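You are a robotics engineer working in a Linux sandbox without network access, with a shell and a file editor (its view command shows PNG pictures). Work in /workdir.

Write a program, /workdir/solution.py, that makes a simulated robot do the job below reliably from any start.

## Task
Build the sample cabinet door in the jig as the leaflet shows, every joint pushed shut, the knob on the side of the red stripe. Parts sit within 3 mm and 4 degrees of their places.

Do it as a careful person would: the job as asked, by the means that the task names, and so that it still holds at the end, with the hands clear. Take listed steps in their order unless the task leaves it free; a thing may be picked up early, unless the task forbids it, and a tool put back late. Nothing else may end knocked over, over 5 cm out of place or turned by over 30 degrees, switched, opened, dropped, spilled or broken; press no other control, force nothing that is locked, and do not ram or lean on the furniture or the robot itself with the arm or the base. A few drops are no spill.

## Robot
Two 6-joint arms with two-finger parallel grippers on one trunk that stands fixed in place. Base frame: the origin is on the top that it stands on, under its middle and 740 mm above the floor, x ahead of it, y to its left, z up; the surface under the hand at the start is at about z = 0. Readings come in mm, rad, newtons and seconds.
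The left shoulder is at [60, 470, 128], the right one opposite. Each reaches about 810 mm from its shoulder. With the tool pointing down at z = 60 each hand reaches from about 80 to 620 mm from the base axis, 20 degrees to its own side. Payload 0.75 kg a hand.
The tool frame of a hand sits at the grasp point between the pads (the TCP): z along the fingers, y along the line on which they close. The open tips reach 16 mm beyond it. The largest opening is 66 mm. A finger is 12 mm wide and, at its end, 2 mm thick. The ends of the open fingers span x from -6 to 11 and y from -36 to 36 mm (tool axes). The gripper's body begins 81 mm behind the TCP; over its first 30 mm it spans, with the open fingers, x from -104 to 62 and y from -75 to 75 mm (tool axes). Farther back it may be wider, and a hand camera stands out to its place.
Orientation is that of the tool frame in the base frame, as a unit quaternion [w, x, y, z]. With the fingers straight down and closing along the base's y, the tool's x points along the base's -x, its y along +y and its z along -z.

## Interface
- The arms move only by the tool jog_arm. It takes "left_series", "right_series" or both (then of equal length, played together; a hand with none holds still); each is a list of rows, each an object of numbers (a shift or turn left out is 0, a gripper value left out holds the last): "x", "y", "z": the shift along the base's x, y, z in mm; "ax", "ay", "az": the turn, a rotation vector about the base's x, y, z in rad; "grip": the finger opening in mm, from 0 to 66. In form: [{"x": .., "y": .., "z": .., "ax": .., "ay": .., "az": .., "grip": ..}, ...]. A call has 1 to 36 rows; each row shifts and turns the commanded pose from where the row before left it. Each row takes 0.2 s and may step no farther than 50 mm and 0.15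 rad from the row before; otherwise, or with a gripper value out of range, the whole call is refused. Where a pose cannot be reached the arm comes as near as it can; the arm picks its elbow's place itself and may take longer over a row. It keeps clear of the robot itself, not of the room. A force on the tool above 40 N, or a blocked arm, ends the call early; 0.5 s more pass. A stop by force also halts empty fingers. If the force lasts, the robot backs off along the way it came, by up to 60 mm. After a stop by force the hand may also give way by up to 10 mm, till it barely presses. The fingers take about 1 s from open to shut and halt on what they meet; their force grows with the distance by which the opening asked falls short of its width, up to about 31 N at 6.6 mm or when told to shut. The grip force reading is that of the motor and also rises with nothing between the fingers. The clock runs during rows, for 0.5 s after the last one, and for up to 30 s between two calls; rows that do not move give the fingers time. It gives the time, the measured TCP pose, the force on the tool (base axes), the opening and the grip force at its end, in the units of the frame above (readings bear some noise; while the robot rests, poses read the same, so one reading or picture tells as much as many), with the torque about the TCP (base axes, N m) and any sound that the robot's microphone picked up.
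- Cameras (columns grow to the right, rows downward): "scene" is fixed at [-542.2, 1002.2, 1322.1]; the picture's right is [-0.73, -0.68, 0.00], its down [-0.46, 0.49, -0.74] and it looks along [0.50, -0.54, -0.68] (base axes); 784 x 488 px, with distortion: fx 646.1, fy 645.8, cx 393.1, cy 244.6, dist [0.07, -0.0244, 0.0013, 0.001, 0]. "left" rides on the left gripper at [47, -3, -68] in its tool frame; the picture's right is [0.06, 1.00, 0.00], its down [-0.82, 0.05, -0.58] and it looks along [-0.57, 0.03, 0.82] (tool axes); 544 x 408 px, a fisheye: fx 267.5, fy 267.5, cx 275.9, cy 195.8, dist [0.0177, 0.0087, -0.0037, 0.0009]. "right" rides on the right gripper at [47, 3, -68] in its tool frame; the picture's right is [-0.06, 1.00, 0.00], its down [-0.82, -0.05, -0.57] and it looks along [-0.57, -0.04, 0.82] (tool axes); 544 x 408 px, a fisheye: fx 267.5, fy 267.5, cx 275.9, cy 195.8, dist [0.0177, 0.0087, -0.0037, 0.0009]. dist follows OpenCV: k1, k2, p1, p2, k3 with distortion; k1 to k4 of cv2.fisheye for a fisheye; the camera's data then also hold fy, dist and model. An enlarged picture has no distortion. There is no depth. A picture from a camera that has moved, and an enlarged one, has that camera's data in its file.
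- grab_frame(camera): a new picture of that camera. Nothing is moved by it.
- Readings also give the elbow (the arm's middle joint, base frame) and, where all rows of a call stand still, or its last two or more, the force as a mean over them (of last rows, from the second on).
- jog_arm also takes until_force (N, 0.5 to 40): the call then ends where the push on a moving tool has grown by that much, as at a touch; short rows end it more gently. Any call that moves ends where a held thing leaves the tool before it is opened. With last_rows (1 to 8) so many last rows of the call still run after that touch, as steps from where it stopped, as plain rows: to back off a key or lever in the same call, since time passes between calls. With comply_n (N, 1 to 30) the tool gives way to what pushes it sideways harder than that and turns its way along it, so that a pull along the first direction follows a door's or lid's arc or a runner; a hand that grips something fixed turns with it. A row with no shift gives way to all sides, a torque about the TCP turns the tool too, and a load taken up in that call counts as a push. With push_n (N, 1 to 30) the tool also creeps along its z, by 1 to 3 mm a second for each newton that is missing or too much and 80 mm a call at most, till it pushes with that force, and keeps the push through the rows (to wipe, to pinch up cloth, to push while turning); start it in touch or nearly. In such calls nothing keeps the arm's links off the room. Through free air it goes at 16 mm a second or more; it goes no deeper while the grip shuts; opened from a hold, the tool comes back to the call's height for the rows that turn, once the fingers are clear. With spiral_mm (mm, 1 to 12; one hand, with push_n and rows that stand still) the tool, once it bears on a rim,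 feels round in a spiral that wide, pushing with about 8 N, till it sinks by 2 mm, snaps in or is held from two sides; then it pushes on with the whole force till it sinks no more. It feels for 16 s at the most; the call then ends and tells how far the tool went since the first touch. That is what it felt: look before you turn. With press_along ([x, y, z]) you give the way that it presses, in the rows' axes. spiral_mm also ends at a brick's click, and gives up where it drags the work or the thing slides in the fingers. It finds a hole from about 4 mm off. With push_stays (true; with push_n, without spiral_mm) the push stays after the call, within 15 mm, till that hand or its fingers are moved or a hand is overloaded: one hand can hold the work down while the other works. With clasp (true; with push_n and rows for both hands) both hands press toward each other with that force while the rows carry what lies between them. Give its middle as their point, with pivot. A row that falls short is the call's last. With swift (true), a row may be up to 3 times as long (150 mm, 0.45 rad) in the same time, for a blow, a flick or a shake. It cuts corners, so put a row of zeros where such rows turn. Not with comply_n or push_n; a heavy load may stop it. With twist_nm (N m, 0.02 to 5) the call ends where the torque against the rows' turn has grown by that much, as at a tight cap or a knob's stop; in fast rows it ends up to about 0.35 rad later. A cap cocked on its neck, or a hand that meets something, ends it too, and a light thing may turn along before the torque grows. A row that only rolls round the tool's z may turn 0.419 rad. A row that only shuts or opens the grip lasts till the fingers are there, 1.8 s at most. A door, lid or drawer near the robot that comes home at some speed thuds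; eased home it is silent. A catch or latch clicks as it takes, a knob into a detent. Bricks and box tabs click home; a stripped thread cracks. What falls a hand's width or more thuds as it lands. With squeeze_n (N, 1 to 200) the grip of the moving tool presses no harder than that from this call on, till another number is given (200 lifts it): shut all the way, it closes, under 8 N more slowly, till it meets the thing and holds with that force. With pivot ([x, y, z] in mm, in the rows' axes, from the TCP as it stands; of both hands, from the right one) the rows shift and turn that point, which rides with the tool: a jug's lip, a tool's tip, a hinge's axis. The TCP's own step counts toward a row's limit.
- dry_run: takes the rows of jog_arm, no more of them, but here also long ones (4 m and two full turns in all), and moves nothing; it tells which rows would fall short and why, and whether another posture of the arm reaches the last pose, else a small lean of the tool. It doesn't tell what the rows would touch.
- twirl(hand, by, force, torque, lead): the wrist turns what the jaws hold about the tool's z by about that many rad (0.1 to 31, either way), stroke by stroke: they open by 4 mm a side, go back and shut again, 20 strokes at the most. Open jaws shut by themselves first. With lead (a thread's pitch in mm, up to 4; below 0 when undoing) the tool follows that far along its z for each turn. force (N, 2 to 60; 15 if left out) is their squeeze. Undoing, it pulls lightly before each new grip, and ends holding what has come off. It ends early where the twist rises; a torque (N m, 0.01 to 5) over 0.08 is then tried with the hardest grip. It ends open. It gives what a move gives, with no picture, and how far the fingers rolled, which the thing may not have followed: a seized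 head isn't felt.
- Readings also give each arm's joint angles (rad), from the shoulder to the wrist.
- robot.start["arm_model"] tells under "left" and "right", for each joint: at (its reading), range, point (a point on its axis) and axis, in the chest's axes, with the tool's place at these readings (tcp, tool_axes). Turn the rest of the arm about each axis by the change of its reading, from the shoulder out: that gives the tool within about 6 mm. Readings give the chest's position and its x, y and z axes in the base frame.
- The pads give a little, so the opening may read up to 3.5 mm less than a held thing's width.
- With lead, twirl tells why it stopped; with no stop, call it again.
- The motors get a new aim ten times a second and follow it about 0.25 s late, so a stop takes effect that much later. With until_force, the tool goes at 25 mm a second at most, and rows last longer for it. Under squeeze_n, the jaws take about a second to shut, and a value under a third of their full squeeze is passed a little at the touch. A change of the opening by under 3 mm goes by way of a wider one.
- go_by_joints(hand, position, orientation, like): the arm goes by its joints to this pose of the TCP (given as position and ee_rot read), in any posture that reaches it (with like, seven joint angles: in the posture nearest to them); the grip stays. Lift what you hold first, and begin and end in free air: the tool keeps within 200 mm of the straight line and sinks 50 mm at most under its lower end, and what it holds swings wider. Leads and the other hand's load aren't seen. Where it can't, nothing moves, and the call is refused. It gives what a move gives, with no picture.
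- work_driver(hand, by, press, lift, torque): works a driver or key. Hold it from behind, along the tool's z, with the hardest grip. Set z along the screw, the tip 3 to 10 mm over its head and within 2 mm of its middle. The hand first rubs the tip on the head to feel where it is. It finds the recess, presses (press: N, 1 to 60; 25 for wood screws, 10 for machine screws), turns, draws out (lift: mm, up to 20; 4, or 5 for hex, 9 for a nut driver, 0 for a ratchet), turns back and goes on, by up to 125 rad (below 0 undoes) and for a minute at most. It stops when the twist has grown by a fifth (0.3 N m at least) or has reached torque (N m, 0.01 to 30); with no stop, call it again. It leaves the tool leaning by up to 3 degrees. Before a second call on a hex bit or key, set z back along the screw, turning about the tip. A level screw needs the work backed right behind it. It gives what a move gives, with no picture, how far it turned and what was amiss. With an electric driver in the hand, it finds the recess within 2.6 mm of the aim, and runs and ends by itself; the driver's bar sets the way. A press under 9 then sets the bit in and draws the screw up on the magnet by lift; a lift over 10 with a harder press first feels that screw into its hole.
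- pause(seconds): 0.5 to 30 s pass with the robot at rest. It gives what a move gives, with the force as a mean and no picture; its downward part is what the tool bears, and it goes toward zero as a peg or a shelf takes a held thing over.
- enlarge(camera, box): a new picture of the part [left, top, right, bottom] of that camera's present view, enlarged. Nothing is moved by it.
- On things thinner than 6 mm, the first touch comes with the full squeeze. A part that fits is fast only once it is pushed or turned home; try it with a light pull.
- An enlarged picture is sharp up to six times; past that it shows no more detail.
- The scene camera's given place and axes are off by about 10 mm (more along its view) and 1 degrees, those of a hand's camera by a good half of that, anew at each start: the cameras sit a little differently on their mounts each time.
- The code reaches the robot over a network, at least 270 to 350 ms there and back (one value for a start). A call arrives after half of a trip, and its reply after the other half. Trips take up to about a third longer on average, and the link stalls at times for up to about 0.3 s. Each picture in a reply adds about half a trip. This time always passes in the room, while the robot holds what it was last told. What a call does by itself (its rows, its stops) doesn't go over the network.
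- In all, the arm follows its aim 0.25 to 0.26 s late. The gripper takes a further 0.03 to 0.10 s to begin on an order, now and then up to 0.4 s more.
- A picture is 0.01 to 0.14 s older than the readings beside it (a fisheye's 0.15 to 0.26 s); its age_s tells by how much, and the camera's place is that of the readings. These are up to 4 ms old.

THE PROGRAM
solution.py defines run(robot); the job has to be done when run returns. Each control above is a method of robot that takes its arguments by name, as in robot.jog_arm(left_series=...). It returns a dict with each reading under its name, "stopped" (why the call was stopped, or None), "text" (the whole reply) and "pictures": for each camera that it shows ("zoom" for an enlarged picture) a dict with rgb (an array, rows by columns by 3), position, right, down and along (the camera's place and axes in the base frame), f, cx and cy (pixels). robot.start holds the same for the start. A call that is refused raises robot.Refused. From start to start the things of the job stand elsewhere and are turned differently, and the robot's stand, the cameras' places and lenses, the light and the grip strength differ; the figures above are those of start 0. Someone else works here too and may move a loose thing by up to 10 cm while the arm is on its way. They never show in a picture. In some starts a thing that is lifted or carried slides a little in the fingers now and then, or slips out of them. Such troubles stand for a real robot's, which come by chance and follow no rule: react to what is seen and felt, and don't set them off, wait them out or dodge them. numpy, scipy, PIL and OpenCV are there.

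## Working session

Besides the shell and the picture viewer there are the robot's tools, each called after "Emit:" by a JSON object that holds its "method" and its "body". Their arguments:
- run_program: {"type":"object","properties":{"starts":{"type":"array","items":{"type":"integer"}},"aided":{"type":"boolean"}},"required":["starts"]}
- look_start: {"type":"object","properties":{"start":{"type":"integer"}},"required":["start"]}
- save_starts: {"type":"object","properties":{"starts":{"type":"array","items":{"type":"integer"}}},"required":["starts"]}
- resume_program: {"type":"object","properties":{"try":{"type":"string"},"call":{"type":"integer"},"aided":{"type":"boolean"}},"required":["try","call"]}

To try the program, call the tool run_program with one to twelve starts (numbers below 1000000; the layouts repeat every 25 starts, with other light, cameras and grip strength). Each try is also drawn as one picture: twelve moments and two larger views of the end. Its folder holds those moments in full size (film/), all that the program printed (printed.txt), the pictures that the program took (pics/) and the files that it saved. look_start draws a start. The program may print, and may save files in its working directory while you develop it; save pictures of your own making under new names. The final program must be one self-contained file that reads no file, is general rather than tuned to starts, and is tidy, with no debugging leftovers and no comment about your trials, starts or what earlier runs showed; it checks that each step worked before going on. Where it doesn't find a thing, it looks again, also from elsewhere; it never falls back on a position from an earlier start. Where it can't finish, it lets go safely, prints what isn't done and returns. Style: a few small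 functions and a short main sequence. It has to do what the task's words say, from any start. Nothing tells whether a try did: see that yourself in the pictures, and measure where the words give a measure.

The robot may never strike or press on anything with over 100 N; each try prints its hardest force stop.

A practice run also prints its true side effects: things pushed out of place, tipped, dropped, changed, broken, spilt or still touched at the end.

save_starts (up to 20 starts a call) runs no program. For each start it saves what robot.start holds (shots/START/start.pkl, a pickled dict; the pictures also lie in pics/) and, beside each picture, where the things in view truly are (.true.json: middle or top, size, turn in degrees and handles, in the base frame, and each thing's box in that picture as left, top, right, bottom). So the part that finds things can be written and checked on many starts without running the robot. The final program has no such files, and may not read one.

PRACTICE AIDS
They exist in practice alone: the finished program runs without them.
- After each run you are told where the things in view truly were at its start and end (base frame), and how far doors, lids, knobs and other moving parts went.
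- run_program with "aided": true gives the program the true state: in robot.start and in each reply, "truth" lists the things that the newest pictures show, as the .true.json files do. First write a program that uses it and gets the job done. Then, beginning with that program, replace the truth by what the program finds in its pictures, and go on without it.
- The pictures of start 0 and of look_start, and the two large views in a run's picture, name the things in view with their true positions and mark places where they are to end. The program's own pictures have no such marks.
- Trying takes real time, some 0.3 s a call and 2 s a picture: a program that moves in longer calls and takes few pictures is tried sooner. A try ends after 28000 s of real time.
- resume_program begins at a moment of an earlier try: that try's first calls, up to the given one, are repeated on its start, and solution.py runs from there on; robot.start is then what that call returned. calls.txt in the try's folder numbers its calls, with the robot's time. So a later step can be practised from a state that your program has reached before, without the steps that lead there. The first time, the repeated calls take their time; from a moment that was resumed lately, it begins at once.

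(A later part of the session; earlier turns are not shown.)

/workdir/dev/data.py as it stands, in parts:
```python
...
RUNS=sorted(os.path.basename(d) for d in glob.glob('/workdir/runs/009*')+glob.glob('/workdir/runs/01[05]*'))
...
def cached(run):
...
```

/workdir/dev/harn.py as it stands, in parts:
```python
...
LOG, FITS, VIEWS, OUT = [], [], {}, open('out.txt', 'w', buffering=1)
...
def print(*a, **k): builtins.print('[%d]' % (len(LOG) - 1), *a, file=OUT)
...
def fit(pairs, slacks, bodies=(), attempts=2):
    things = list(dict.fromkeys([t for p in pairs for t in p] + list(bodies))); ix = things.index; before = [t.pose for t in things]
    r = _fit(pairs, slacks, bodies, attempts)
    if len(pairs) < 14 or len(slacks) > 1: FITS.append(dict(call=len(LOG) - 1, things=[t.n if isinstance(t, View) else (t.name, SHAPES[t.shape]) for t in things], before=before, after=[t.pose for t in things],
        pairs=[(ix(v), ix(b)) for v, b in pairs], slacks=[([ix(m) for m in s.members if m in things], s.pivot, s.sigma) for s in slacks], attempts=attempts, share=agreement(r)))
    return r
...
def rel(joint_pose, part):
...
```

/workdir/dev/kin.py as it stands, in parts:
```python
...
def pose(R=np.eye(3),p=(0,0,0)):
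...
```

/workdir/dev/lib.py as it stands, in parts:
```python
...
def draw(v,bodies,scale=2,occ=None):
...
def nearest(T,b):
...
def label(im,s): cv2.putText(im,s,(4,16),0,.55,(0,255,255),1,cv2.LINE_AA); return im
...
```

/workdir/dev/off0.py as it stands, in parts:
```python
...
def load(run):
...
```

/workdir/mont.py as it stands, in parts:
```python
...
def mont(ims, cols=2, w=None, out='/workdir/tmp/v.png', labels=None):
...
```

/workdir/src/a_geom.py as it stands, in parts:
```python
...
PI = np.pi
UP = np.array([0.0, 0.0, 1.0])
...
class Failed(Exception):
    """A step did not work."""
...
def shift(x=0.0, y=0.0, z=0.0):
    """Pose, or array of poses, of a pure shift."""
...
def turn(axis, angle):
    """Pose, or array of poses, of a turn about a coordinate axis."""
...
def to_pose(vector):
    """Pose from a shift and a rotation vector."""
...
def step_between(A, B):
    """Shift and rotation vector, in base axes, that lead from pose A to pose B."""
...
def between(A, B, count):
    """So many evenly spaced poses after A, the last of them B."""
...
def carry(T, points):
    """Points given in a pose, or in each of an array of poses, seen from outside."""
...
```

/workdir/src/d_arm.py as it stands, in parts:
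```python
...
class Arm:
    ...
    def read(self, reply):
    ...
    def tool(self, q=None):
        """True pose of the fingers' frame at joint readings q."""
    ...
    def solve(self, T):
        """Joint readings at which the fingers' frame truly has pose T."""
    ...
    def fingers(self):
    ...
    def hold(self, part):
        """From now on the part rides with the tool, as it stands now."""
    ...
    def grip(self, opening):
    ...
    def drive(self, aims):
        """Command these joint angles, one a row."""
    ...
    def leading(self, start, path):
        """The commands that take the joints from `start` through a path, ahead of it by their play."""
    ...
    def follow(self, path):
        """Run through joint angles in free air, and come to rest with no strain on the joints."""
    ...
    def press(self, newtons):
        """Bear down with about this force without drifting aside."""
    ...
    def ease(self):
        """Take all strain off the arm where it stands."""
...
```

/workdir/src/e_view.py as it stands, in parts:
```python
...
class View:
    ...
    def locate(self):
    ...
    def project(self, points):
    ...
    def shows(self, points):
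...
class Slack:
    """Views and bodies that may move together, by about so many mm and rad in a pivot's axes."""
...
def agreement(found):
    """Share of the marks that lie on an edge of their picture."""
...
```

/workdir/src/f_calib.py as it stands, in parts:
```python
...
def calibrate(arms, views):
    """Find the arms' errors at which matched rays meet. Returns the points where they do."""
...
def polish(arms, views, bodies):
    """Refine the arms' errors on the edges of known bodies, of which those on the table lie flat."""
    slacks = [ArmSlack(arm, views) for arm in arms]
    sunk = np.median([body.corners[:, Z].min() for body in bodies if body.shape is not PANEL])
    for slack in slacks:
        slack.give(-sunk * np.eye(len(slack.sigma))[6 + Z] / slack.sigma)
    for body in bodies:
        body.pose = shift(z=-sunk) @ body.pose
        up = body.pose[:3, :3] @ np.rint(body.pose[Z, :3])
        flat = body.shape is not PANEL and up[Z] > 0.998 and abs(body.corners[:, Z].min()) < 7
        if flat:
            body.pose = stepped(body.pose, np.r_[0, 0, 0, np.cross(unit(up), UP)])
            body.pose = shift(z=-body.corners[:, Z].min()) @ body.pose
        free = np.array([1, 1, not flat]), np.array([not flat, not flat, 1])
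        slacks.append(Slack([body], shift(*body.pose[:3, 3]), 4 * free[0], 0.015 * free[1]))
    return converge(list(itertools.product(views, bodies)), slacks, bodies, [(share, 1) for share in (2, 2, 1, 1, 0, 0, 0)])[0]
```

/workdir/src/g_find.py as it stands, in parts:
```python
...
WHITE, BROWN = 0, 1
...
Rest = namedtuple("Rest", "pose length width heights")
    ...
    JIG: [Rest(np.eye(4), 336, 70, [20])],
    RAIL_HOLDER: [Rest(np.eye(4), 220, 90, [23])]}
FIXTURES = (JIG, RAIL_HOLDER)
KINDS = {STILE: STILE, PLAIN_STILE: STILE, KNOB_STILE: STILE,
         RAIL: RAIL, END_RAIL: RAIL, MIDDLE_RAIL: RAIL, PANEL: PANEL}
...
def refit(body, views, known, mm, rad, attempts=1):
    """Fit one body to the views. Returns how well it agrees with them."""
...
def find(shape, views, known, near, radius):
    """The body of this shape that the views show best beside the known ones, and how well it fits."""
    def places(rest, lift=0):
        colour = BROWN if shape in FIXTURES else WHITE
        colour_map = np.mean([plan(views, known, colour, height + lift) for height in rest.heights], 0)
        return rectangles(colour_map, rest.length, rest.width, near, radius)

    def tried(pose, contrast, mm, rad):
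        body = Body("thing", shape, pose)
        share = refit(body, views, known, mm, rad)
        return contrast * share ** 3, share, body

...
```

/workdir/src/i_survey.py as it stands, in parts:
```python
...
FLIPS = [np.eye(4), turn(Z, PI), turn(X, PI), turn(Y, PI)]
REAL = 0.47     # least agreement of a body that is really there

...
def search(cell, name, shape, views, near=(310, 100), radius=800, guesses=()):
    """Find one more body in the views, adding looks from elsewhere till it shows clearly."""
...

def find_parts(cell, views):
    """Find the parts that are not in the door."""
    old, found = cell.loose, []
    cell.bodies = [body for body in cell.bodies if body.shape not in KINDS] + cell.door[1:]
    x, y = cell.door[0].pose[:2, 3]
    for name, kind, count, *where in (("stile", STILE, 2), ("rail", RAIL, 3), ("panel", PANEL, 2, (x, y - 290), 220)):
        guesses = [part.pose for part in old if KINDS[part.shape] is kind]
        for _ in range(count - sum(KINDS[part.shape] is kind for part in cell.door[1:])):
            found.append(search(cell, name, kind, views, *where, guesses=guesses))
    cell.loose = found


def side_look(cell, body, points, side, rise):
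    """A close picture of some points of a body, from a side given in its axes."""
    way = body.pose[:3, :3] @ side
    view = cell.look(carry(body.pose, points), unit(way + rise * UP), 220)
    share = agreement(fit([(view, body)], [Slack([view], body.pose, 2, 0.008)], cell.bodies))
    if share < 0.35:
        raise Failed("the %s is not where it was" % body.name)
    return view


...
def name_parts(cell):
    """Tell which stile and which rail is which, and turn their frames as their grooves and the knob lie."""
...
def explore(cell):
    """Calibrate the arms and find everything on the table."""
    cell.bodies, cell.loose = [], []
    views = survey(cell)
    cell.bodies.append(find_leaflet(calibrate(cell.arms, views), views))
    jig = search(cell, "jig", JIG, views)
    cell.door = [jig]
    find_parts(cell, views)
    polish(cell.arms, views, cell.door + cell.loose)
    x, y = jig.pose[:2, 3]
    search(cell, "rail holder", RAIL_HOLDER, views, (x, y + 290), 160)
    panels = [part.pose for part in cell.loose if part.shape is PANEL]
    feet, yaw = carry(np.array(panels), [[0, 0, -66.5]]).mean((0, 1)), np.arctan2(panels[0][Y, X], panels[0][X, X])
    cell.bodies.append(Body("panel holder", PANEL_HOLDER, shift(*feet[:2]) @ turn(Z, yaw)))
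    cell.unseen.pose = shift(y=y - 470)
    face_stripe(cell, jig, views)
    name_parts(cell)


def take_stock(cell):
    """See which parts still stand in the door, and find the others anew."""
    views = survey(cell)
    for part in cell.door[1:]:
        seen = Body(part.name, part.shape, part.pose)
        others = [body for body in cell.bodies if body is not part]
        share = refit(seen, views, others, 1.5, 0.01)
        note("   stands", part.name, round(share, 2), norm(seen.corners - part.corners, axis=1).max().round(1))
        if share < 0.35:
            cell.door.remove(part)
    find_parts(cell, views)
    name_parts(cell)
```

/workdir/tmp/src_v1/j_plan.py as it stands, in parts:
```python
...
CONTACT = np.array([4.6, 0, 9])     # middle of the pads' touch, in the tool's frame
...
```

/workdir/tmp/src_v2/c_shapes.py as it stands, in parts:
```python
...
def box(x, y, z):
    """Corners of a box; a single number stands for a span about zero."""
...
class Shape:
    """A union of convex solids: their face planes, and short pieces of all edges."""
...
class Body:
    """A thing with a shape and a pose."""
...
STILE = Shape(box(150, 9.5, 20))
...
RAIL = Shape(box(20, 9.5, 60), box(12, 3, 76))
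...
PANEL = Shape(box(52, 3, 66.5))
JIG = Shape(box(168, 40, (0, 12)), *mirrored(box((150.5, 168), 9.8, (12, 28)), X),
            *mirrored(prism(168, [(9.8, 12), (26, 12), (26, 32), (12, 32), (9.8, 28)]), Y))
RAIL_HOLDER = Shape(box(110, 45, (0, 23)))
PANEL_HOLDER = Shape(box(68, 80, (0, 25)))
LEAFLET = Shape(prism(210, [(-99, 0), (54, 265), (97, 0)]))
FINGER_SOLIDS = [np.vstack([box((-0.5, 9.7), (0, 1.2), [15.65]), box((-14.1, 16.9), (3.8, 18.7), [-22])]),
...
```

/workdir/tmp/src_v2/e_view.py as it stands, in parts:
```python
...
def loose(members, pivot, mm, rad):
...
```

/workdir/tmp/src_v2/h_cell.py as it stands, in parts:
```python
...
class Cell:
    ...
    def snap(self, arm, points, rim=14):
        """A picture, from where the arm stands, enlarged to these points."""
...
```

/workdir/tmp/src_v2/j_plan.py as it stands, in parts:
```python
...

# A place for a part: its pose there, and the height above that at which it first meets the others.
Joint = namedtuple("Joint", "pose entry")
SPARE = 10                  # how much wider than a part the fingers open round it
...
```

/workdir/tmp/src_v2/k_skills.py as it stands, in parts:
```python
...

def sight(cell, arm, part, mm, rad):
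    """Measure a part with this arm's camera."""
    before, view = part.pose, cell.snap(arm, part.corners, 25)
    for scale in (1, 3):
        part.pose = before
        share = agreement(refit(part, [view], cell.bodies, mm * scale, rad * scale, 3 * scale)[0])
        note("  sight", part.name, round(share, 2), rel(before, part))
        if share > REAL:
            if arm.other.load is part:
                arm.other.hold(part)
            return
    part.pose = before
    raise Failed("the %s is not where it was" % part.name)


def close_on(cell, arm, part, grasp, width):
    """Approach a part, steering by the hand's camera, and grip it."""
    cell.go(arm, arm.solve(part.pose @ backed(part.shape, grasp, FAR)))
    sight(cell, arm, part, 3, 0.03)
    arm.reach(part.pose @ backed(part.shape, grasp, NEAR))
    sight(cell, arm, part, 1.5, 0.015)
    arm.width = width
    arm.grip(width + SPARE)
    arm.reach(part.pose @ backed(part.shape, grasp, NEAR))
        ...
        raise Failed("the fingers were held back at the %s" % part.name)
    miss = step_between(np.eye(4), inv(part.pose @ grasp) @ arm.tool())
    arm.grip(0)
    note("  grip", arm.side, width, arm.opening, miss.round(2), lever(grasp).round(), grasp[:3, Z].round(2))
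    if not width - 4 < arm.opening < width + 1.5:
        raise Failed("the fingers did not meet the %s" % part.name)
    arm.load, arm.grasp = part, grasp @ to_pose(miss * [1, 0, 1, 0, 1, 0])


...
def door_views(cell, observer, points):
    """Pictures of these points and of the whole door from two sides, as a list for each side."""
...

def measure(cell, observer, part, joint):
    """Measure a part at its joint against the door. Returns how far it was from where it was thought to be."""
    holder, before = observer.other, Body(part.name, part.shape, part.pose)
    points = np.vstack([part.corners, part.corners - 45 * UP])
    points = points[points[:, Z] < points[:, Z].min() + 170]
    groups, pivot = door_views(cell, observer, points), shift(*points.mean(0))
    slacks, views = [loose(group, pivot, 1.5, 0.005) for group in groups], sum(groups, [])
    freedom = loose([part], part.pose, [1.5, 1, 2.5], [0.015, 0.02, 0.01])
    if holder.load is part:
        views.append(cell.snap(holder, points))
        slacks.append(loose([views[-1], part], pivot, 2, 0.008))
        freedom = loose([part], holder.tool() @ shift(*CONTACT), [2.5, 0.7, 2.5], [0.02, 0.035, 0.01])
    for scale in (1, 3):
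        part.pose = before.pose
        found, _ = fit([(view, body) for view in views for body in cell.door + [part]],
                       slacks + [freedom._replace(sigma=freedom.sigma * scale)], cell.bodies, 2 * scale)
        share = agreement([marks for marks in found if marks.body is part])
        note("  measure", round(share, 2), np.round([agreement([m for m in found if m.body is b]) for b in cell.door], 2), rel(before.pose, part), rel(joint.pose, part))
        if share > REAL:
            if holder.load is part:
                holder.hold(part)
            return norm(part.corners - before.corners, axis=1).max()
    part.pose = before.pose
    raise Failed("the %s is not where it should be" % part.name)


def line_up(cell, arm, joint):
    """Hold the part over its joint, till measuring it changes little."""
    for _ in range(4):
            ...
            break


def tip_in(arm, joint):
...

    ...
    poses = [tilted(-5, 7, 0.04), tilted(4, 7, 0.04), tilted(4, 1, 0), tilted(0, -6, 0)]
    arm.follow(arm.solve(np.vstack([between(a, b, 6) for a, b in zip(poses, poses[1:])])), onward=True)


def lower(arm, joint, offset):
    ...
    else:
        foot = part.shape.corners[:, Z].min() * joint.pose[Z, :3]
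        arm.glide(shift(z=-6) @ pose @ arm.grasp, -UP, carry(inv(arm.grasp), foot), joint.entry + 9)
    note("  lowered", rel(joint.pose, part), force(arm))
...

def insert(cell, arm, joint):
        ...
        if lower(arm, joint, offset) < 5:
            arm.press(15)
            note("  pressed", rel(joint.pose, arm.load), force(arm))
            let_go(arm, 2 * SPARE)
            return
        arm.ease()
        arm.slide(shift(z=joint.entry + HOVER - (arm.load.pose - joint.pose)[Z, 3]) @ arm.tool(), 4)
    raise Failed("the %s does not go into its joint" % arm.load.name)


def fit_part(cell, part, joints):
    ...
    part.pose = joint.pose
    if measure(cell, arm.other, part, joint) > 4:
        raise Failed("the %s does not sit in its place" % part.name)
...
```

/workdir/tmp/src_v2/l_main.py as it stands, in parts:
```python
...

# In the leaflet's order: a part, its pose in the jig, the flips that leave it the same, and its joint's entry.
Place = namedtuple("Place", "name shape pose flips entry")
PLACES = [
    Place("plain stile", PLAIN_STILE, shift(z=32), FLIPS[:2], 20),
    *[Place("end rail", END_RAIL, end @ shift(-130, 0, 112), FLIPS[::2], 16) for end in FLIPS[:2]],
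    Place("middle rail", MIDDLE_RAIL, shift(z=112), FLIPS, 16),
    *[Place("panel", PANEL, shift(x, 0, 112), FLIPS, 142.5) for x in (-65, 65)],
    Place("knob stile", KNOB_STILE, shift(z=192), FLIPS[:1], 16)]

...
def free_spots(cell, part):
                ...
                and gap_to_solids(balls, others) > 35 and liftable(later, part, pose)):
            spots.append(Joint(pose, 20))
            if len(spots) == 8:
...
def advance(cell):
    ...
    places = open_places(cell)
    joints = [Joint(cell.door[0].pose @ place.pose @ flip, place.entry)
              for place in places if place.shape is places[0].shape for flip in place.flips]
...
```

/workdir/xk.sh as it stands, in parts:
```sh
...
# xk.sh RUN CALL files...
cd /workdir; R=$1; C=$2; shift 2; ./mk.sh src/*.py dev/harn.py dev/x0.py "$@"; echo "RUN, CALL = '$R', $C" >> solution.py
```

```bash
cd /workdir && cat > tmp/t51.py <<'E'
exec(open('/workdir/dev/data.py').read())
note=lambda *a:0
SH={'leaflet':LEAFLET,'jig':JIG,'stile':STILE,'rail':RAIL,'panel':PANEL}
def found(run):
    cell,V,M,T=cached(run); E,B=pickle.load(open(f'tmp/found_{run}.pkl','rb'))
    for a,e in zip(cell.arms,E): a.error=e
    for v in V: v.locate()
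    cell.bodies=[Body(n,SH[n],P) for n,P in B]; cell.door=cell.bodies[1:2]; cell.loose=cell.bodies[2:]
    return cell,V,T
if __name__=='__main__':
  ims=[]
  for run in sys.argv[1:]:
    run=[r for r in RUNS if r.endswith('start'+run)][0]; cell,V,T=found(run); polish(cell.arms,V,cell.door+cell.loose); print(run,len(V))
    for b in cell.loose:
        x,d=nearest(T,b); print('  ',b.name,(b.pose[:3,3]-x['centre']).round(),x['centre'],x['yaw'],x['tilt'],b.pose[Z,:3].round(2))
    P=cell.loose[-2:]; c=np.vstack([b.corners for b in P]); L=sorted(V,key=lambda v:-v.shows(c).mean())[:4]
    for v in L:
        px=v.project(c); s=min(np.ptp(px,axis=0).max()+30,400); k=380/s; x,y=(np.maximum((px.min(0)+px.max(0)-s)/2,0)*k).astype(int)
        ims.append(label(cv2.resize(np.ascontiguousarray(draw(v,P,k,cell.bodies)[y:y+380,x:x+380]),(380,380)),run[-2:]))
  mont(ims,4)
E
python tmp/t51.py 52 68 57
```

```text
009_start52 8
   stile [-4. -3.  0.] [113.0, -8.0, 20.0] 101.0 0 [-0.  0.  1.]
   stile [ 5. -1.  0.] [393.0, -56.0, 20.0] -84.0 0 [-0. -0.  1.]
   rail [ 6. -1. -0.] [411.0, 166.0, 10.0] -116.0 90 [-0.  1. -0.]
   rail [ 6. -1. -0.] [144.0, 330.0, 10.0] 132.0 90 [ 0.  1. -0.]
   rail [ 5. -0. -0.] [456.0, -64.0, 10.0] 177.0 90 [-0.  1. -0.]
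   panel [ 5. -0. -2.] [235.0, -303.0, 72.0] -90.0 2 [ 0.   -0.01  1.  ]
   panel [ -0. -21.   1.] [145.0, -302.0, 72.0] -90.0 2 [-0.01 -0.01  1.  ]
010_start68 9
   stile [-14.   2.   0.] [165.0, -149.0, 20.0] 64.0 0 [0. 0. 1.]
   stile [-6. -5.  0.] [416.0, -95.0, 20.0] -111.0 0 [-0.  0.  1.]
   rail [-3. -2. -0.] [150.0, 145.0, 10.0] -172.0 90 [ 0.  1. -0.]
   rail [-4. -5. -0.] [375.0, 136.0, 10.0] -91.0 90 [ 0.  1. -0.]
   rail [-0. -4. -0.] [214.0, 330.0, 10.0] 139.0 90 [0. 1. 0.]
   panel [-8. -3.  1.] [416.0, -340.0, 72.0] -60.0 2 [-0.   -0.02  1.  ]
   panel [-26.  -1.   1.] [338.0, -384.0, 72.0] -60.0 2 [ 0.   -0.01  1.  ]
009_start57 8
   stile [ 2. -2.  0.] [151.0, -121.0, 20.0] -82.0 0 [0. 0. 1.]
   stile [-7. -5.  0.] [383.0, -16.0, 20.0] -88.0 0 [ 0. -0.  1.]
   rail [-6. -3. -0.] [222.0, 100.0, 10.0] -12.0 90 [-0.  1. -0.]
   rail [-6. -6. -0.] [432.0, 39.0, 10.0] 15.0 90 [-0.  1.  0.]
   rail [-5. -6. -0.] [467.0, 131.0, 10.0] -178.0 90 [-0.  1.  0.]
   panel [-10. -14.  -1.] [265.0, -355.0, 72.0] -83.0 2 [-0.   -0.01  1.  ]
   panel [-11.  -4.   1.] [355.0, -345.0, 72.0] -83.0 2 [ 0.   -0.02  1.  ]
```

View /workdir/tmp/v.png

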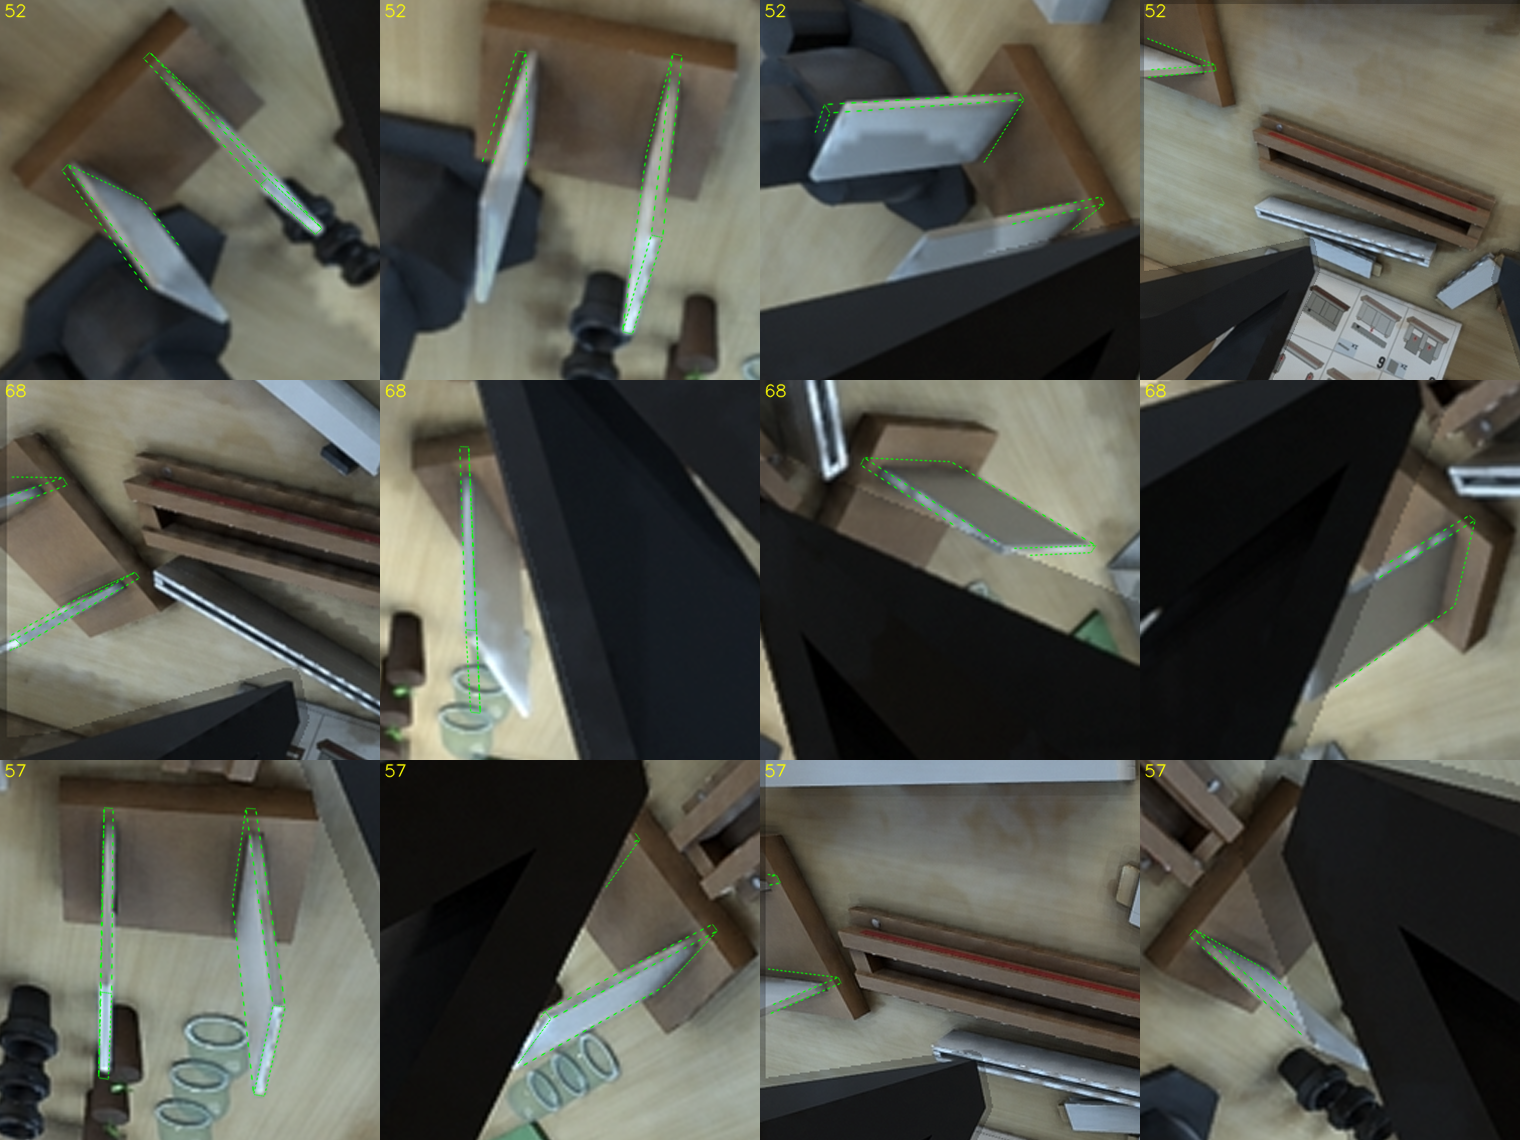

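```bash
cd /workdir && python - <<'E'
import json,glob,numpy as np
for s in range(0,25):
    f=glob.glob(f'shots/{s}/pics/*scene*.true.json') or glob.glob(f'shots/{s}/**/*scene*true.json',recursive=True)
    T=json.load(open(f[0])); T=T if isinstance(T,list) else T['things']
    h=[t for t in T if t['name']=='panel holder']; P=[t for t in T if t['name']=='door panel']; r=[t for t in T if t['name']=='rail holder']
    if h:
        h=h[0]; a=np.radians(h['yaw']); R=np.array([[np.cos(a),np.sin(a)],[-np.sin(a),np.cos(a)]])
        print(s,h['centre'],h['size'],h['yaw'],[(R@(np.array(p['centre'])-h['centre'])[:2]).round(1).tolist()+[p['centre'][2],p['yaw']-h['yaw'],p['tilt']] for p in P],r and (r[0]['centre'],r[0]['yaw'],r[0]['size']))
E
```

```text
0 [354.0, -185.0, 13.0] [136.0, 160.0, 25.0] -108.0 [[-0.4, -47.4, 72.0, 0.0, 2], [-0.3, 43.0, 72.0, 0.0, 2]] ([325.0, 420.0, 12.0], -90.0, [90.0, 220.0, 23.0])
1 [408.0, -354.0, 13.0] [136.0, 160.0, 25.0] -89.0 [[-0.8, -47.0, 72.0, 0.0, 2], [-0.2, 43.0, 72.0, 0.0, 2]] ([325.0, 270.0, 12.0], -90.0, [90.0, 220.0, 23.0])
2 [192.0, -303.0, 13.0] [136.0, 160.0, 25.0] -90.0 [[-1.0, -47.0, 72.0, 0.0, 2], [0.0, 43.0, 72.0, 0.0, 2]] ([325.0, 270.0, 12.0], -90.0, [90.0, 220.0, 23.0])
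3 [219.0, -278.0, 13.0] [136.0, 160.0, 25.0] -127.0 [[-0.1, -46.4, 72.0, 0.0, 2], [-0.3, 43.6, 72.0, 0.0, 2]] ([325.0, 270.0, 12.0], -90.0, [90.0, 220.0, 23.0])
4 [291.0, -298.0, 13.0] [136.0, 160.0, 25.0] -100.0 [[0.3, -47.7, 72.0, 0.0, 2], [-0.4, 42.6, 72.0, 0.0, 2]] ([271.0, 289.0, 12.0], -86.0, [90.0, 220.0, 23.0])
5 [262.0, -309.0, 13.0] [136.0, 160.0, 25.0] -119.0 [[-0.2, -47.0, 72.0, 0.0, 2], [-0.1, 43.4, 72.0, 0.0, 2]] ([325.0, 320.0, 12.0], -90.0, [90.0, 220.0, 23.0])
6 [303.0, -181.0, 13.0] [136.0, 160.0, 25.0] -121.0 [[0.0, -46.6, 72.0, 0.0, 2], [-0.2, 43.0, 72.0, 0.0, 2]] ([325.0, 420.0, 12.0], -90.0, [90.0, 220.0, 23.0])
7 [312.0, -350.0, 13.0] [136.0, 160.0, 25.0] -83.0 [[-0.8, -47.3, 72.0, 0.0, 2], [0.3, 43.3, 72.0, 0.0, 2]] ([299.0, 239.0, 12.0], -81.0, [90.0, 220.0, 23.0])
8 [270.0, -370.0, 13.0] [136.0, 160.0, 25.0] -67.0 [[0.7, -47.0, 72.0, 0.0, 2], [-0.4, 42.5, 72.0, 0.0, 2]] ([325.0, 220.0, 12.0], -90.0, [90.0, 220.0, 23.0])
9 [278.0, -253.0, 13.0] [136.0, 160.0, 25.0] -87.0 [[-0.5, -47.0, 72.0, 0.0, 2], [0.3, 43.0, 72.0, 0.0, 2]] ([325.0, 320.0, 12.0], -90.0, [90.0, 220.0, 23.0])
10 [343.0, -228.0, 13.0] [136.0, 160.0, 25.0] -95.0 [[0.1, -47.2, 72.0, 0.0, 2], [0.2, 43.2, 72.0, 0.0, 2]] ([325.0, 320.0, 12.0], -90.0, [90.0, 220.0, 23.0])
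11 [254.0, -312.0, 13.0] [136.0, 160.0, 25.0] -123.0 [[0.8, -47.2, 72.0, 0.0, 2], [-0.3, 42.7, 72.0, 0.0, 2]] ([325.0, 320.0, 12.0], -90.0, [90.0, 220.0, 23.0])
13 [249.0, -358.0, 13.0] [136.0, 160.0, 25.0] -127.0 [[-0.9, -47.0, 72.0, 0.0, 2], [0.3, 42.8, 72.0, 0.0, 2]] ([325.0, 270.0, 12.0], -90.0, [90.0, 220.0, 23.0])
15 [248.0, -279.0, 13.0] [136.0, 160.0, 25.0] -72.0 [[-0.6, -47.1, 72.0, 0.0, 2], [0.3, 43.0, 72.0, 0.0, 2]] ([325.0, 320.0, 12.0], -90.0, [90.0, 220.0, 23.0])
16 [449.0, -283.0, 13.0] [136.0, 160.0, 25.0] -92.0 [[0.6, -47.0, 72.0, 0.0, 2], [0.5, 43.0, 72.0, 0.0, 2]] ([341.0, 266.0, 12.0], -85.0, [90.0, 220.0, 23.0])
17 [202.0, -244.0, 13.0] [136.0, 160.0, 25.0] -100.0 [[-0.9, -46.9, 72.0, 0.0, 2], [-0.6, 43.6, 72.0, 0.0, 2]] ([325.0, 320.0, 12.0], -90.0, [90.0, 220.0, 23.0])
18 [379.0, -361.0, 13.0] [136.0, 160.0, 25.0] -60.0 [[-0.6, -47.0, 72.0, 0.0, 2], [0.3, 42.5, 72.0, 0.0, 2]] ([325.0, 220.0, 12.0], -90.0, [90.0, 220.0, 23.0])
19 [381.0, -406.0, 13.0] [136.0, 160.0, 25.0] -76.0 [[-0.2, -46.3, 72.0, 0.0, 2], [0.5, 43.2, 72.0, 0.0, 2]] ([325.0, 220.0, 12.0], -90.0, [90.0, 220.0, 23.0])
20 [308.0, -389.0, 13.0] [136.0, 160.0, 25.0] -68.0 [[0.6, -46.6, 72.0, 0.0, 2], [0.1, 43.1, 72.0, 0.0, 2]] ([239.0, 267.0, 12.0], -109.0, [90.0, 220.0, 23.0])
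22 [231.0, -353.0, 13.0] [136.0, 160.0, 25.0] -57.0 [[-0.3, -42.7, 72.0, 0.0, 2], [-0.5, 43.3, 72.0, 0.0, 2]] ([275.0, 270.0, 12.0], -90.0, [90.0, 220.0, 23.0])
23 [297.0, -356.0, 13.0] [136.0, 160.0, 25.0] -83.0 [[0.3, -46.4, 72.0, 0.0, 2], [0.3, 43.3, 72.0, 0.0, 2]] ([205.0, 222.0, 12.0], -86.0, [90.0, 220.0, 23.0])
24 [251.0, -366.0, 13.0] [136.0, 160.0, 25.0] -69.0 [[-0.3, -42.7, 72.0, 0.0, 3], [0.3, 42.7, 72.0, 0.0, 2]] ([325.0, 220.0, 12.0], -90.0, [90.0, 220.0, 23.0])
```

```bash
cd /workdir && python - <<'E'
s=open('src/g_find.py').read()
s=s.replace('''    RAIL_HOLDER: [Rest(np.eye(4), 220, 90, [23])]}
FIXTURES = (JIG, RAIL_HOLDER)''','''    RAIL_HOLDER: [Rest(np.eye(4), 220, 90, [23])],
    PANEL_HOLDER: [Rest(turn(Z, yaw), 148, 148, [25]) for yaw in (0, PI / 2)]}
FIXTURES = (JIG, RAIL_HOLDER, PANEL_HOLDER)''')
open('src/g_find.py','w').write(s)
E
cat > tmp/t52.py <<'E'
exec(open('/workdir/tmp/t51.py').read().split('if __name__')[0])
for run in RUNS[int(sys.argv[1])::2]:
    cell,V,M,T=cached(run); matches=lambda v:M; calibrate(cell.arms,V); h=[x for x in T if x['name']=='panel holder'][0]; r=[x for x in T if x['name']=='rail holder'][0]
    b,sh=find(PANEL_HOLDER,V,[],(310,r['centre'][1]-580),250)
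    o=''
    for sg in (-45,45):
        p=Body('door panel',PANEL,b.pose@shift(0,sg,71.5)); s=refit(p,V,[b],3,.03); x,d=nearest(T,p); o+=' %.2f %s'%(s,(p.pose[:3,3]-x['centre']).round())
    print(run[9:],len(V),round(sh,2),(b.pose[:2,3]-h['centre'][:2]).round(),round((np.degrees(np.arctan2(b.pose[1,0],b.pose[0,0]))-h['yaw']+90)%180-90),o,flush=True)
E
export OMP_NUM_THREADS=1; (python tmp/t52.py 0 > tmp/o1 2>&1 & python tmp/t52.py 1 > tmp/o2 2>&1; wait); cat tmp/o1 tmp/o2
```

```text
50 8 0.31 [-48. 225.] 11  0.35 [ 42. 208.  -1.] 0.34 [-43. 214.   3.]
52 8 0.38 [ 6. 24.] -2  0.50 [ 5. 20. -1.] 0.49 [ 8. 21.  1.]
54 8 0.31 [-78. 192.] -87  0.27 [-26. 232.   0.] 0.20 [-37. 140.   0.]
56 8 0.39 [ 28. 218.] -71  0.28 [ 79. 234.   3.] 0.34 [ 61. 151.  -1.]
58 8 0.33 [ 63. 255.] -22  0.32 [ 68. 238.  -2.] 0.29 [-22. 236.  -1.]
60 8 0.32 [-32.  29.] 75  0.24 [25. 65. -0.] 0.21 [  1. -18.   0.]
62 9 0.59 [-1. -1.] 1  0.57 [-2. -1. -4.] 0.63 [-3. -1. -3.]
64 9 0.28 [-47. 261.] 51  0.24 [-66. 290.  -0.] 0.30 [-20. 228.  -1.]
68 9 0.31 [-69. 204.] 39  0.32 [-90. 223.   2.] 0.28 [-119.  142.    1.]
70 9 0.24 [-14. 322.] 36  0.29 [-30. 343.  -1.] 0.27 [-70. 268.  -2.]
72 9 0.33 [-2. 24.] -86  0.32 [-68.  37.  -2.] 0.39 [ -3. -36.   1.]
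74 9 0.22 [ 53. 220.] -53  0.20 [ 53. 179.  -2.] 0.30 [-22. 231.  -2.]
22 16 0.42 [16. 16.] -89  0.30 [-48.  36.   1.] 0.26 [  9. -44.  -0.]
9 16 0.55 [-32.  -2.] -1  0.22 [-31.  -2.   0.] 0.34 [-34.  -3.   1.]
51 8 0.39 [-55. 252.] 0  0.40 [ 40. 253.  -0.] 0.33 [-54. 251.  -1.]
53 8 0.59 [-1.  1.] -1  0.60 [-1. -1. -0.] 0.65 [-1. -3. -1.]
55 8 0.47 [-14.  14.] -1  0.18 [-9. 13. -0.] 0.25 [-14.  12.  -2.]
57 8 0.27 [ -3. 101.] 61  0.21 [-31. 138.  -2.] 0.37 [29. 66. -1.]
59 8 0.67 [-0.  2.] 0  0.66 [-1.  0. -3.] 0.65 [-0. -0. -2.]
61 8 0.27 [ 14. 253.] -64  0.25 [ 57. 273.  -2.] 0.22 [ 43. 183.  -1.]
63 9 0.49 [-20.   7.] -1  0.56 [-7.  3.  3.] 0.57 [-7.  5.  5.]
66 9 0.33 [-117.  216.] 80  0.33 [-55. 262.  -1.] 0.33 [-78. 173.  -1.]
69 9 0.22 [-101.  239.] 74  0.20 [-53. 297.  -4.] 0.20 [-59. 203.  -1.]
71 9 0.6 [-12.  -2.] -1  0.52 [-12.  -4.   2.] 0.51 [-12.  -6.  -2.]
73 9 0.36 [-10.  13.] -89  0.30 [31. 64.  1.] 0.33 [ 41. -26.   0.]
13 16 0.61 [-3. -2.] 0  0.65 [-4. -2. -1.] 0.63 [-3. -3.  1.]
3 16 0.57 [ 4. -2.] 0  0.65 [ 3. -2. -1.] 0.63 [ 2. -2. -1.]
```

```bash
cd /workdir && python - <<'E'
s=open('src/g_find.py').read()
s=s.replace('''    PANEL_HOLDER: [Rest(turn(Z, yaw), 148, 148, [25]) for yaw in (0, PI / 2)]}
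FIXTURES = (JIG, RAIL_HOLDER, PANEL_HOLDER)''','''    FULL_HOLDER: [Rest(shift(y=y), 104, 8, [32, 132]) for y in SLOTS]}
FIXTURES = {JIG: BROWN, RAIL_HOLDER: BROWN, FULL_HOLDER: WHITE}''')
s=s.replace("        colour = BROWN if shape in FIXTURES else WHITE\n","        colour = FIXTURES.get(shape, WHITE)\n")
s=s.replace("share = refit(body, views, known, mm, rad)\n","share = refit(body, views, known, mm, rad, 3 if shape in FIXTURES else 1)\n")
open('src/g_find.py','w').write(s)
s=open('src/c_shapes.py').read()
s=s.replace('''PANEL_HOLDER = Shape(box(68, 80, (0, 25)))
''','''PANEL_HOLDER, SLOTS = Shape(box(68, 80, (0, 25))), (-45, 45)
FULL_HOLDER = Shape(*PANEL_HOLDER.solids, *[box(52, 3, (25, 138)) + [0, y, 0] for y in SLOTS])
''')
open('src/c_shapes.py','w').write(s)
E
sed -i 's/find(PANEL_HOLDER,V,\[\],(310,r\[.centre.\]\[1\]-580),250)/find(FULL_HOLDER,V,[],(310,r["centre"][1]-580),220); b.shape=PANEL_HOLDER/' tmp/t52.py
export OMP_NUM_THREADS=1; (python tmp/t52.py 0 > tmp/o1 2>&1 & python tmp/t52.py 1 > tmp/o2 2>&1; wait); cat tmp/o1 tmp/o2
```

```text
50 8 0.66 [-15.  -4.] 0  0.67 [-14.  -6.  -2.] 0.69 [-14.  -6.  -2.]
52 8 0.7 [ 5. -0.] 0  0.63 [ 5. -1.  1.] 0.65 [ 5. -2. -1.]
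54 8 0.64 [-15.   0.] 0  0.62 [-14.  -0.  -2.] 0.64 [-13.  -0.  -3.]
56 8 0.67 [-8. -2.] 0  0.70 [-7. -4. -3.] 0.68 [-8. -4. -3.]
58 8 0.61 [-5.  3.] 1  0.66 [-3.  3. -0.] 0.65 [-3.  4. -0.]
60 8 0.5 [-16.  -1.] 0  0.48 [-14.  -5.  -6.] 0.55 [-14.  -3.  -4.]
62 9 0.62 [-3. -1.] 2  0.56 [-2. -1. -4.] 0.64 [-3. -1. -4.]
64 9 0.67 [13.  2.] 2  0.64 [14.  3.  3.] 0.64 [14.  1.  2.]
68 9 0.67 [-11.  -5.] -1  0.66 [-10.  -5.  -2.] 0.67 [-11.  -4.  -3.]
70 9 0.68 [-21. -12.] -1  0.64 [-21. -12.   1.] 0.59 [-22. -11.  -0.]
72 9 0.64 [-5.  4.] 0  0.70 [-4.  4.  1.] 0.62 [-4.  2. -0.]
74 9 0.62 [-0. -5.] 0  0.59 [ 1. -5. -0.] 0.52 [-0. -6. -0.]
22 16 0.62 [-4. -0.] 0  0.69 [-5. -1. -3.] 0.67 [-4. -1. -2.]
9 16 0.69 [ 1. -0.] 0  0.66 [ 1. -1. -2.] 0.67 [ 1. -0. -3.]
51 8 0.66 [9. 7.] 1  0.65 [9. 9. 2.] 0.63 [10.  6.  1.]
53 8 0.66 [ 0. -1.] 0  0.65 [-1. -2. -1.] 0.61 [-0. -2. -2.]
55 8 0.64 [6. 3.] -1  0.55 [6. 2. 1.] 0.65 [7. 2. 0.]
57 8 0.69 [-11.  -5.] -1  0.65 [-11.  -5.  -1.] 0.67 [-10.  -5.  -1.]
59 8 0.69 [-1. -0.] 0  0.66 [-0. -1. -3.] 0.67 [-0. -1. -3.]
61 8 0.61 [2. 2.] 0  0.65 [3. 1. 1.] 0.61 [3. 1. 1.]
63 9 0.68 [-3. -6.] -1  0.67 [-2. -7.  2.] 0.64 [-3. -6.  1.]
66 9 0.29 [-144.  132.] 9  0.30 [-51. 137.  -2.] 0.32 [-140.  128.    3.]
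69 9 0.32 [143. 207.] 1  0.37 [143. 208.   0.] 0.27 [ 56. 185.  -1.]
71 9 0.58 [-12.  -3.] -1  0.51 [-12.  -6.  -3.] 0.53 [-12.  -4.   2.]
73 9 0.64 [ 4. -2.] 1  0.58 [ 3. -1.  1.] 0.58 [ 3. -3. -0.]
13 16 0.66 [-3. -2.] -1  0.63 [-3. -3.  1.] 0.64 [-4. -2. -1.]
3 16 0.63 [ 3. -2.] 0  0.63 [ 2. -2. -1.] 0.65 [ 3. -2. -2.]
```

```bash
cd /workdir && python - <<'E'
def sub(f,a,b):
    s=open(f).read(); assert s.count(a)==1,(f,a,s.count(a)); open(f,'w').write(s.replace(a,b))
s=open('src/i_survey.py').read()
a=s.index('def find_parts('); b=s.index('def side_look(')
s=s[:a]+'''def find_parts(cell, views, kinds):
    """Find anew the parts of these kinds that are not in the door."""
    old = [part for part in cell.loose if KINDS[part.shape] in kinds]
    cell.bodies, cell.loose = ([body for body in bodies if body not in old] for bodies in (cell.bodies, cell.loose))
    for kind in kinds:
        name, count = STOCK[kind]
        guesses = [part.pose for part in old if KINDS[part.shape] is kind]
        for _ in range(count - sum(KINDS[part.shape] is kind for part in cell.door[1:])):
            cell.loose.append(search(cell, name, kind, views, guesses=guesses))


'''+s[b:]
a=s.index('    find_parts(cell, views)\n    polish'); b=s.index('    cell.unseen.pose = shift(y=y - 470)')
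s=s[:a]+'''    find_parts(cell, views, [STILE, RAIL])
    x, y = jig.pose[:2, 3]
    search(cell, "rail holder", RAIL_HOLDER, views, (x, y + 290), 160)
    holder = search(cell, "panel holder", FULL_HOLDER, views, (x, y - 290), 220)
    polish(cell.arms, views, cell.bodies[1:])
    holder.shape, panels = PANEL_HOLDER, [Body("panel", PANEL, holder.pose @ shift(0, y, 71.5)) for y in SLOTS]
    cell.bodies, cell.loose = cell.bodies + panels, cell.loose + panels
'''+s[b:]
s=s.replace("    find_parts(cell, views)\n    name_parts(cell)","    find_parts(cell, views, list(STOCK))\n    name_parts(cell)")
s=s.replace("            cell.door.remove(part)\n","            cell.door.remove(part)\n            cell.loose.append(part)\n")
s=s.replace('REAL = 0.47 ','STOCK = {STILE: ("stile", 2), RAIL: ("rail", 3), PANEL: ("panel", 2)}\nREAL = 0.47 ')
s=s.replace('''    share = agreement(fit([(view, body)], [Slack([view], body.pose, 2, 0.008)], cell.bodies))
    if share < 0.35:
        raise Failed("the %s is not where it was" % body.name)
''','''    share = agreement(fit([(view, body)], [Slack([view], body.pose, 2, 0.008)], cell.bodies))
    note("   side", body.name, round(share, 2))
''')
open('src/i_survey.py','w').write(s)
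sub('src/f_calib.py',"for body in bodies if body.shape is not PANEL])","for body in bodies])")
sub('src/f_calib.py',"flat = body.shape is not PANEL and up[Z]","flat = up[Z]")

s=open('src/k_skills.py').read()
s=s.replace("agreement(refit(part, [view], cell.bodies, mm * scale, rad * scale, 3 * scale)[0])","refit(part, [view], cell.bodies, mm * scale, rad * scale, 3 * scale)")
s=s.replace('''    miss = step_between(np.eye(4), inv(part.pose @ grasp) @ arm.tool())
    arm.grip(0)
''','''    arm.ease()
    miss = step_between(np.eye(4), inv(part.pose @ grasp) @ arm.tool())
    arm.grip(0)
''')
s=s.replace('''    arm.load, arm.grasp = part, grasp @ to_pose(miss * [1, 0, 1, 0, 1, 0])
''','''    part.pose = arm.tool() @ inv(grasp @ to_pose(miss * IN_HAND))
    before = part.pose
    found = fit([(cell.snap(arm, part.corners, 25), part)], [in_hand(arm, part, 1, 0.01)], cell.bodies, 3)
    note("  held", round(agreement(found), 2), rel(before, part))
    part.pose = before
    arm.hold(part)
''')
s=s.replace('''def sight(''','''IN_HAND = np.array([1, 0, 1, 0, 1, 0])     # the ways in which a part can slide and turn between the pads


def in_hand(arm, part, mm, rad):
    """The slack of a part between the fingers."""
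    return Slack([part], arm.tool() @ shift(*CONTACT), 0.7 + mm * IN_HAND[:3], 0.012 + rad * IN_HAND[3:])


def sight(''')
a=s.index('def measure('); b=s.index('def line_up(')
s=s[:a]+'''def measure(cell, observer, part, joint):
    """Measure a part at its joint against the door. Returns how far it was from where it was thought to be."""
    holder, points = observer.other, np.vstack([part.corners, part.corners - 45 * UP])
    points = points[points[:, Z] < points[:, Z].min() + 170]
    groups, pivot = door_views(cell, observer, points), shift(*points.mean(0))
    slacks, views = [Slack(group, pivot, 1.5, 0.005) for group in groups], sum(groups, [])
    if holder.load is part:
        views.append(cell.snap(holder, points))
        slacks.append(Slack([views[-1], part], pivot, 2, 0.008))
    before = Body(part.name, part.shape, part.pose)
    for scale in (1, 3):
        part.pose = before.pose
        if holder.load is part:
            freedom = in_hand(holder, part, 2 * scale, 0.025 * scale)
        else:
            freedom = Slack([part], part.pose, scale * np.array([1.5, 1, 2.5]), 0.015 * scale)
        found = fit(list(itertools.product(views, cell.door + [part])), slacks + [freedom], cell.bodies, 2 * scale)
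        share = agreement([marks for marks in found if marks.body is part])
        note("  measure", round(share, 2), np.round([agreement([m for m in found if m.body is b]) for b in cell.door], 2), rel(before.pose, part), rel(joint.pose, part))
        if share > REAL - 0.1 * (scale > 1):
            if holder.load is part:
                holder.hold(part)
            return norm(part.corners - before.corners, axis=1).max()
    part.pose = before.pose
    raise Failed("the %s is not where it should be" % part.name)


'''+s[b:]
s=s.replace('''    arm.follow(arm.solve(np.vstack([between(a, b, 6) for a, b in zip(poses, poses[1:])])), onward=True)
''','''    path = arm.solve(np.vstack([poses[:1]] + [between(a, b, 6) for a, b in zip(poses, poses[1:])]))
    arm.drive(arm.leading(path[0], path[1:]))
''')
s=s.replace("carry(inv(arm.grasp), foot), joint.entry + 9)","carry(inv(arm.grasp), foot), joint.guide + 9)")
s=s.replace('''            arm.press(15)
''','''            arm.press(6 if arm.load.shape is PANEL else 15)
            arm.ease()
''')
s=s.replace('''    if measure(cell, arm.other, part, joint) > 4:''','''    if measure(cell, arm.other, part, joint) > 5:''')
open('src/k_skills.py','w').write(s)
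sub('src/j_plan.py','''# A place for a part: its pose there, and the height above that at which it first meets the others.
Joint = namedtuple("Joint", "pose entry")''','''# A place for a part: its pose there, and the heights above that at which others first meet it, and guide it.
Joint = namedtuple("Joint", "pose entry guide")''')
s=open('src/l_main.py').read()
s=s.replace('''and its joint's entry.
Place = namedtuple("Place", "name shape pose flips entry")''','''and its joint's heights.
Place = namedtuple("Place", "name shape pose flips heights")''')
s=s.replace("FLIPS[:2], 20)","FLIPS[:2], (20, 20))").replace("FLIPS[::2], 16)","FLIPS[::2], (16, 16))").replace("FLIPS, 16)","FLIPS, (16, 16))").replace("FLIPS, 142.5)","FLIPS, (142.5, 126.5))").replace("FLIPS[:1], 16)","FLIPS[:1], (16, 16))")
s=s.replace("@ flip, place.entry)","@ flip, *place.heights)").replace("Joint(pose, 20)","Joint(pose, 20, 0)")
open('src/l_main.py','w').write(s)
sub('dev/harn.py',"if len(pairs) < 14 or len(slacks) > 1:","if len(pairs) < 14 or len(slacks) > 1 or len(LOG) > 90:")
E
./mk.sh src/*.py dev/harn.py dev/p8.py && python dev/names.py; cat dev/names.py | head -20
cat > tmp/t53.py <<'E'
exec(open('/workdir/dev/data.py').read())
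note=lambda *a:0
for run in RUNS[-4:]:
    cell,V,M,T=cached(run); matches=lambda v:M; survey=lambda c:V; face_stripe=lambda *a:0; name_parts=lambda c:0; t=time.time()
    explore(cell); print(run,round(time.time()-t))
    for b in cell.bodies[2:]:
        x,d=nearest(T,b); print('  ',b.name,(b.pose[:3,3]-x['centre']).round(1),end='')
    print()
E
python tmp/t53.py
```

```text
unused restore
unused method __getattr__
unused method persistent_id
# crude undefined/unused name check of solution.py
import ast,builtins,sys,symtable,re
src=open(sys.argv[1] if len(sys.argv)>1 else '/workdir/solution.py').read()
top=symtable.symtable(src,'s','exec'); defined={s.get_name() for s in top.get_symbols() if s.is_assigned() or s.is_imported() or s.is_namespace()}
def walk(t):
    for s in t.get_symbols():
        n=s.get_name()
        if s.is_referenced() and (s.is_global() or t is top) and n not in defined and not hasattr(builtins,n): print('undefined',n,'in',t.get_name())
    for c in t.get_children(): walk(c)
walk(top)
for n in sorted(defined):
    if len(re.findall(r'\b%s\b'%re.escape(n),src))<2: print('unused',n)
for m in re.findall(r'^    def (\w+)',src,re.M):
    if len(re.findall(r'\b%s\b'%m,src))<2: print('unused method',m)
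015_start13 26
   stile [-8.4  0.7  0. ]   stile [-0.6 -3.2  0. ]   rail [ 0.8 -1.5 -0.5]   rail [ 1.6 -3.2 -0.5]   rail [ 3.  -0.6 -0.5]   rail holder [  2.6  -2.4 -12. ]   panel holder [ -5.8   1.3 -13. ]   panel [-4.1 -0.1 -0.5]   panel [-4.5 -0.3 -0.5]
015_start22 27
   stile [ 5.2 -0.1  0. ]   stile [-3.2  1.   0. ]   rail [-4.7  0.1 -0.5]   rail [-4.3  0.  -0.5]   rail [-4.   0.3 -0.5]   rail holder [ -3.9   0.4 -12. ]   panel holder [ -5.1  -0.2 -13. ]   panel [-3.4  0.4 -0.5]   panel [-6.7 -1.9 -0.5]
015_start3 26
   stile [-4.9  2.8  0. ]   stile [ 3.4 -1.8  0. ]   rail [ 5.3 -0.7 -0.5]   rail [ 5.6 -2.2 -0.5]   rail [ 5.  -2.4 -0.5]   rail holder [  6.3  -2.  -12. ]   panel holder [  2.    0.5 -13. ]   panel [ 2.8 -0.7 -0.5]   panel [ 3.1 -0.3 -0.5]
015_start9 32
   stile [10.7  0.6  0. ]   stile [1.3 1.3 0. ]   rail [ 1.9  1.2 -0.5]   rail [ 1.9 -1.3 -0.5]   rail [ 2.  -0.2 -0.5]   rail holder [  2.6  -0.2 -12. ]   panel holder [  0.2   1.5 -13. ]   panel [ 2.1  1.4 -0.5]   panel [ 2.2  1.5 -0.5]
```

```bash
cd /workdir; df -h /workdir | tail -1
```

```text
/dev/vda        252G  2.1G   80G   3% /
```

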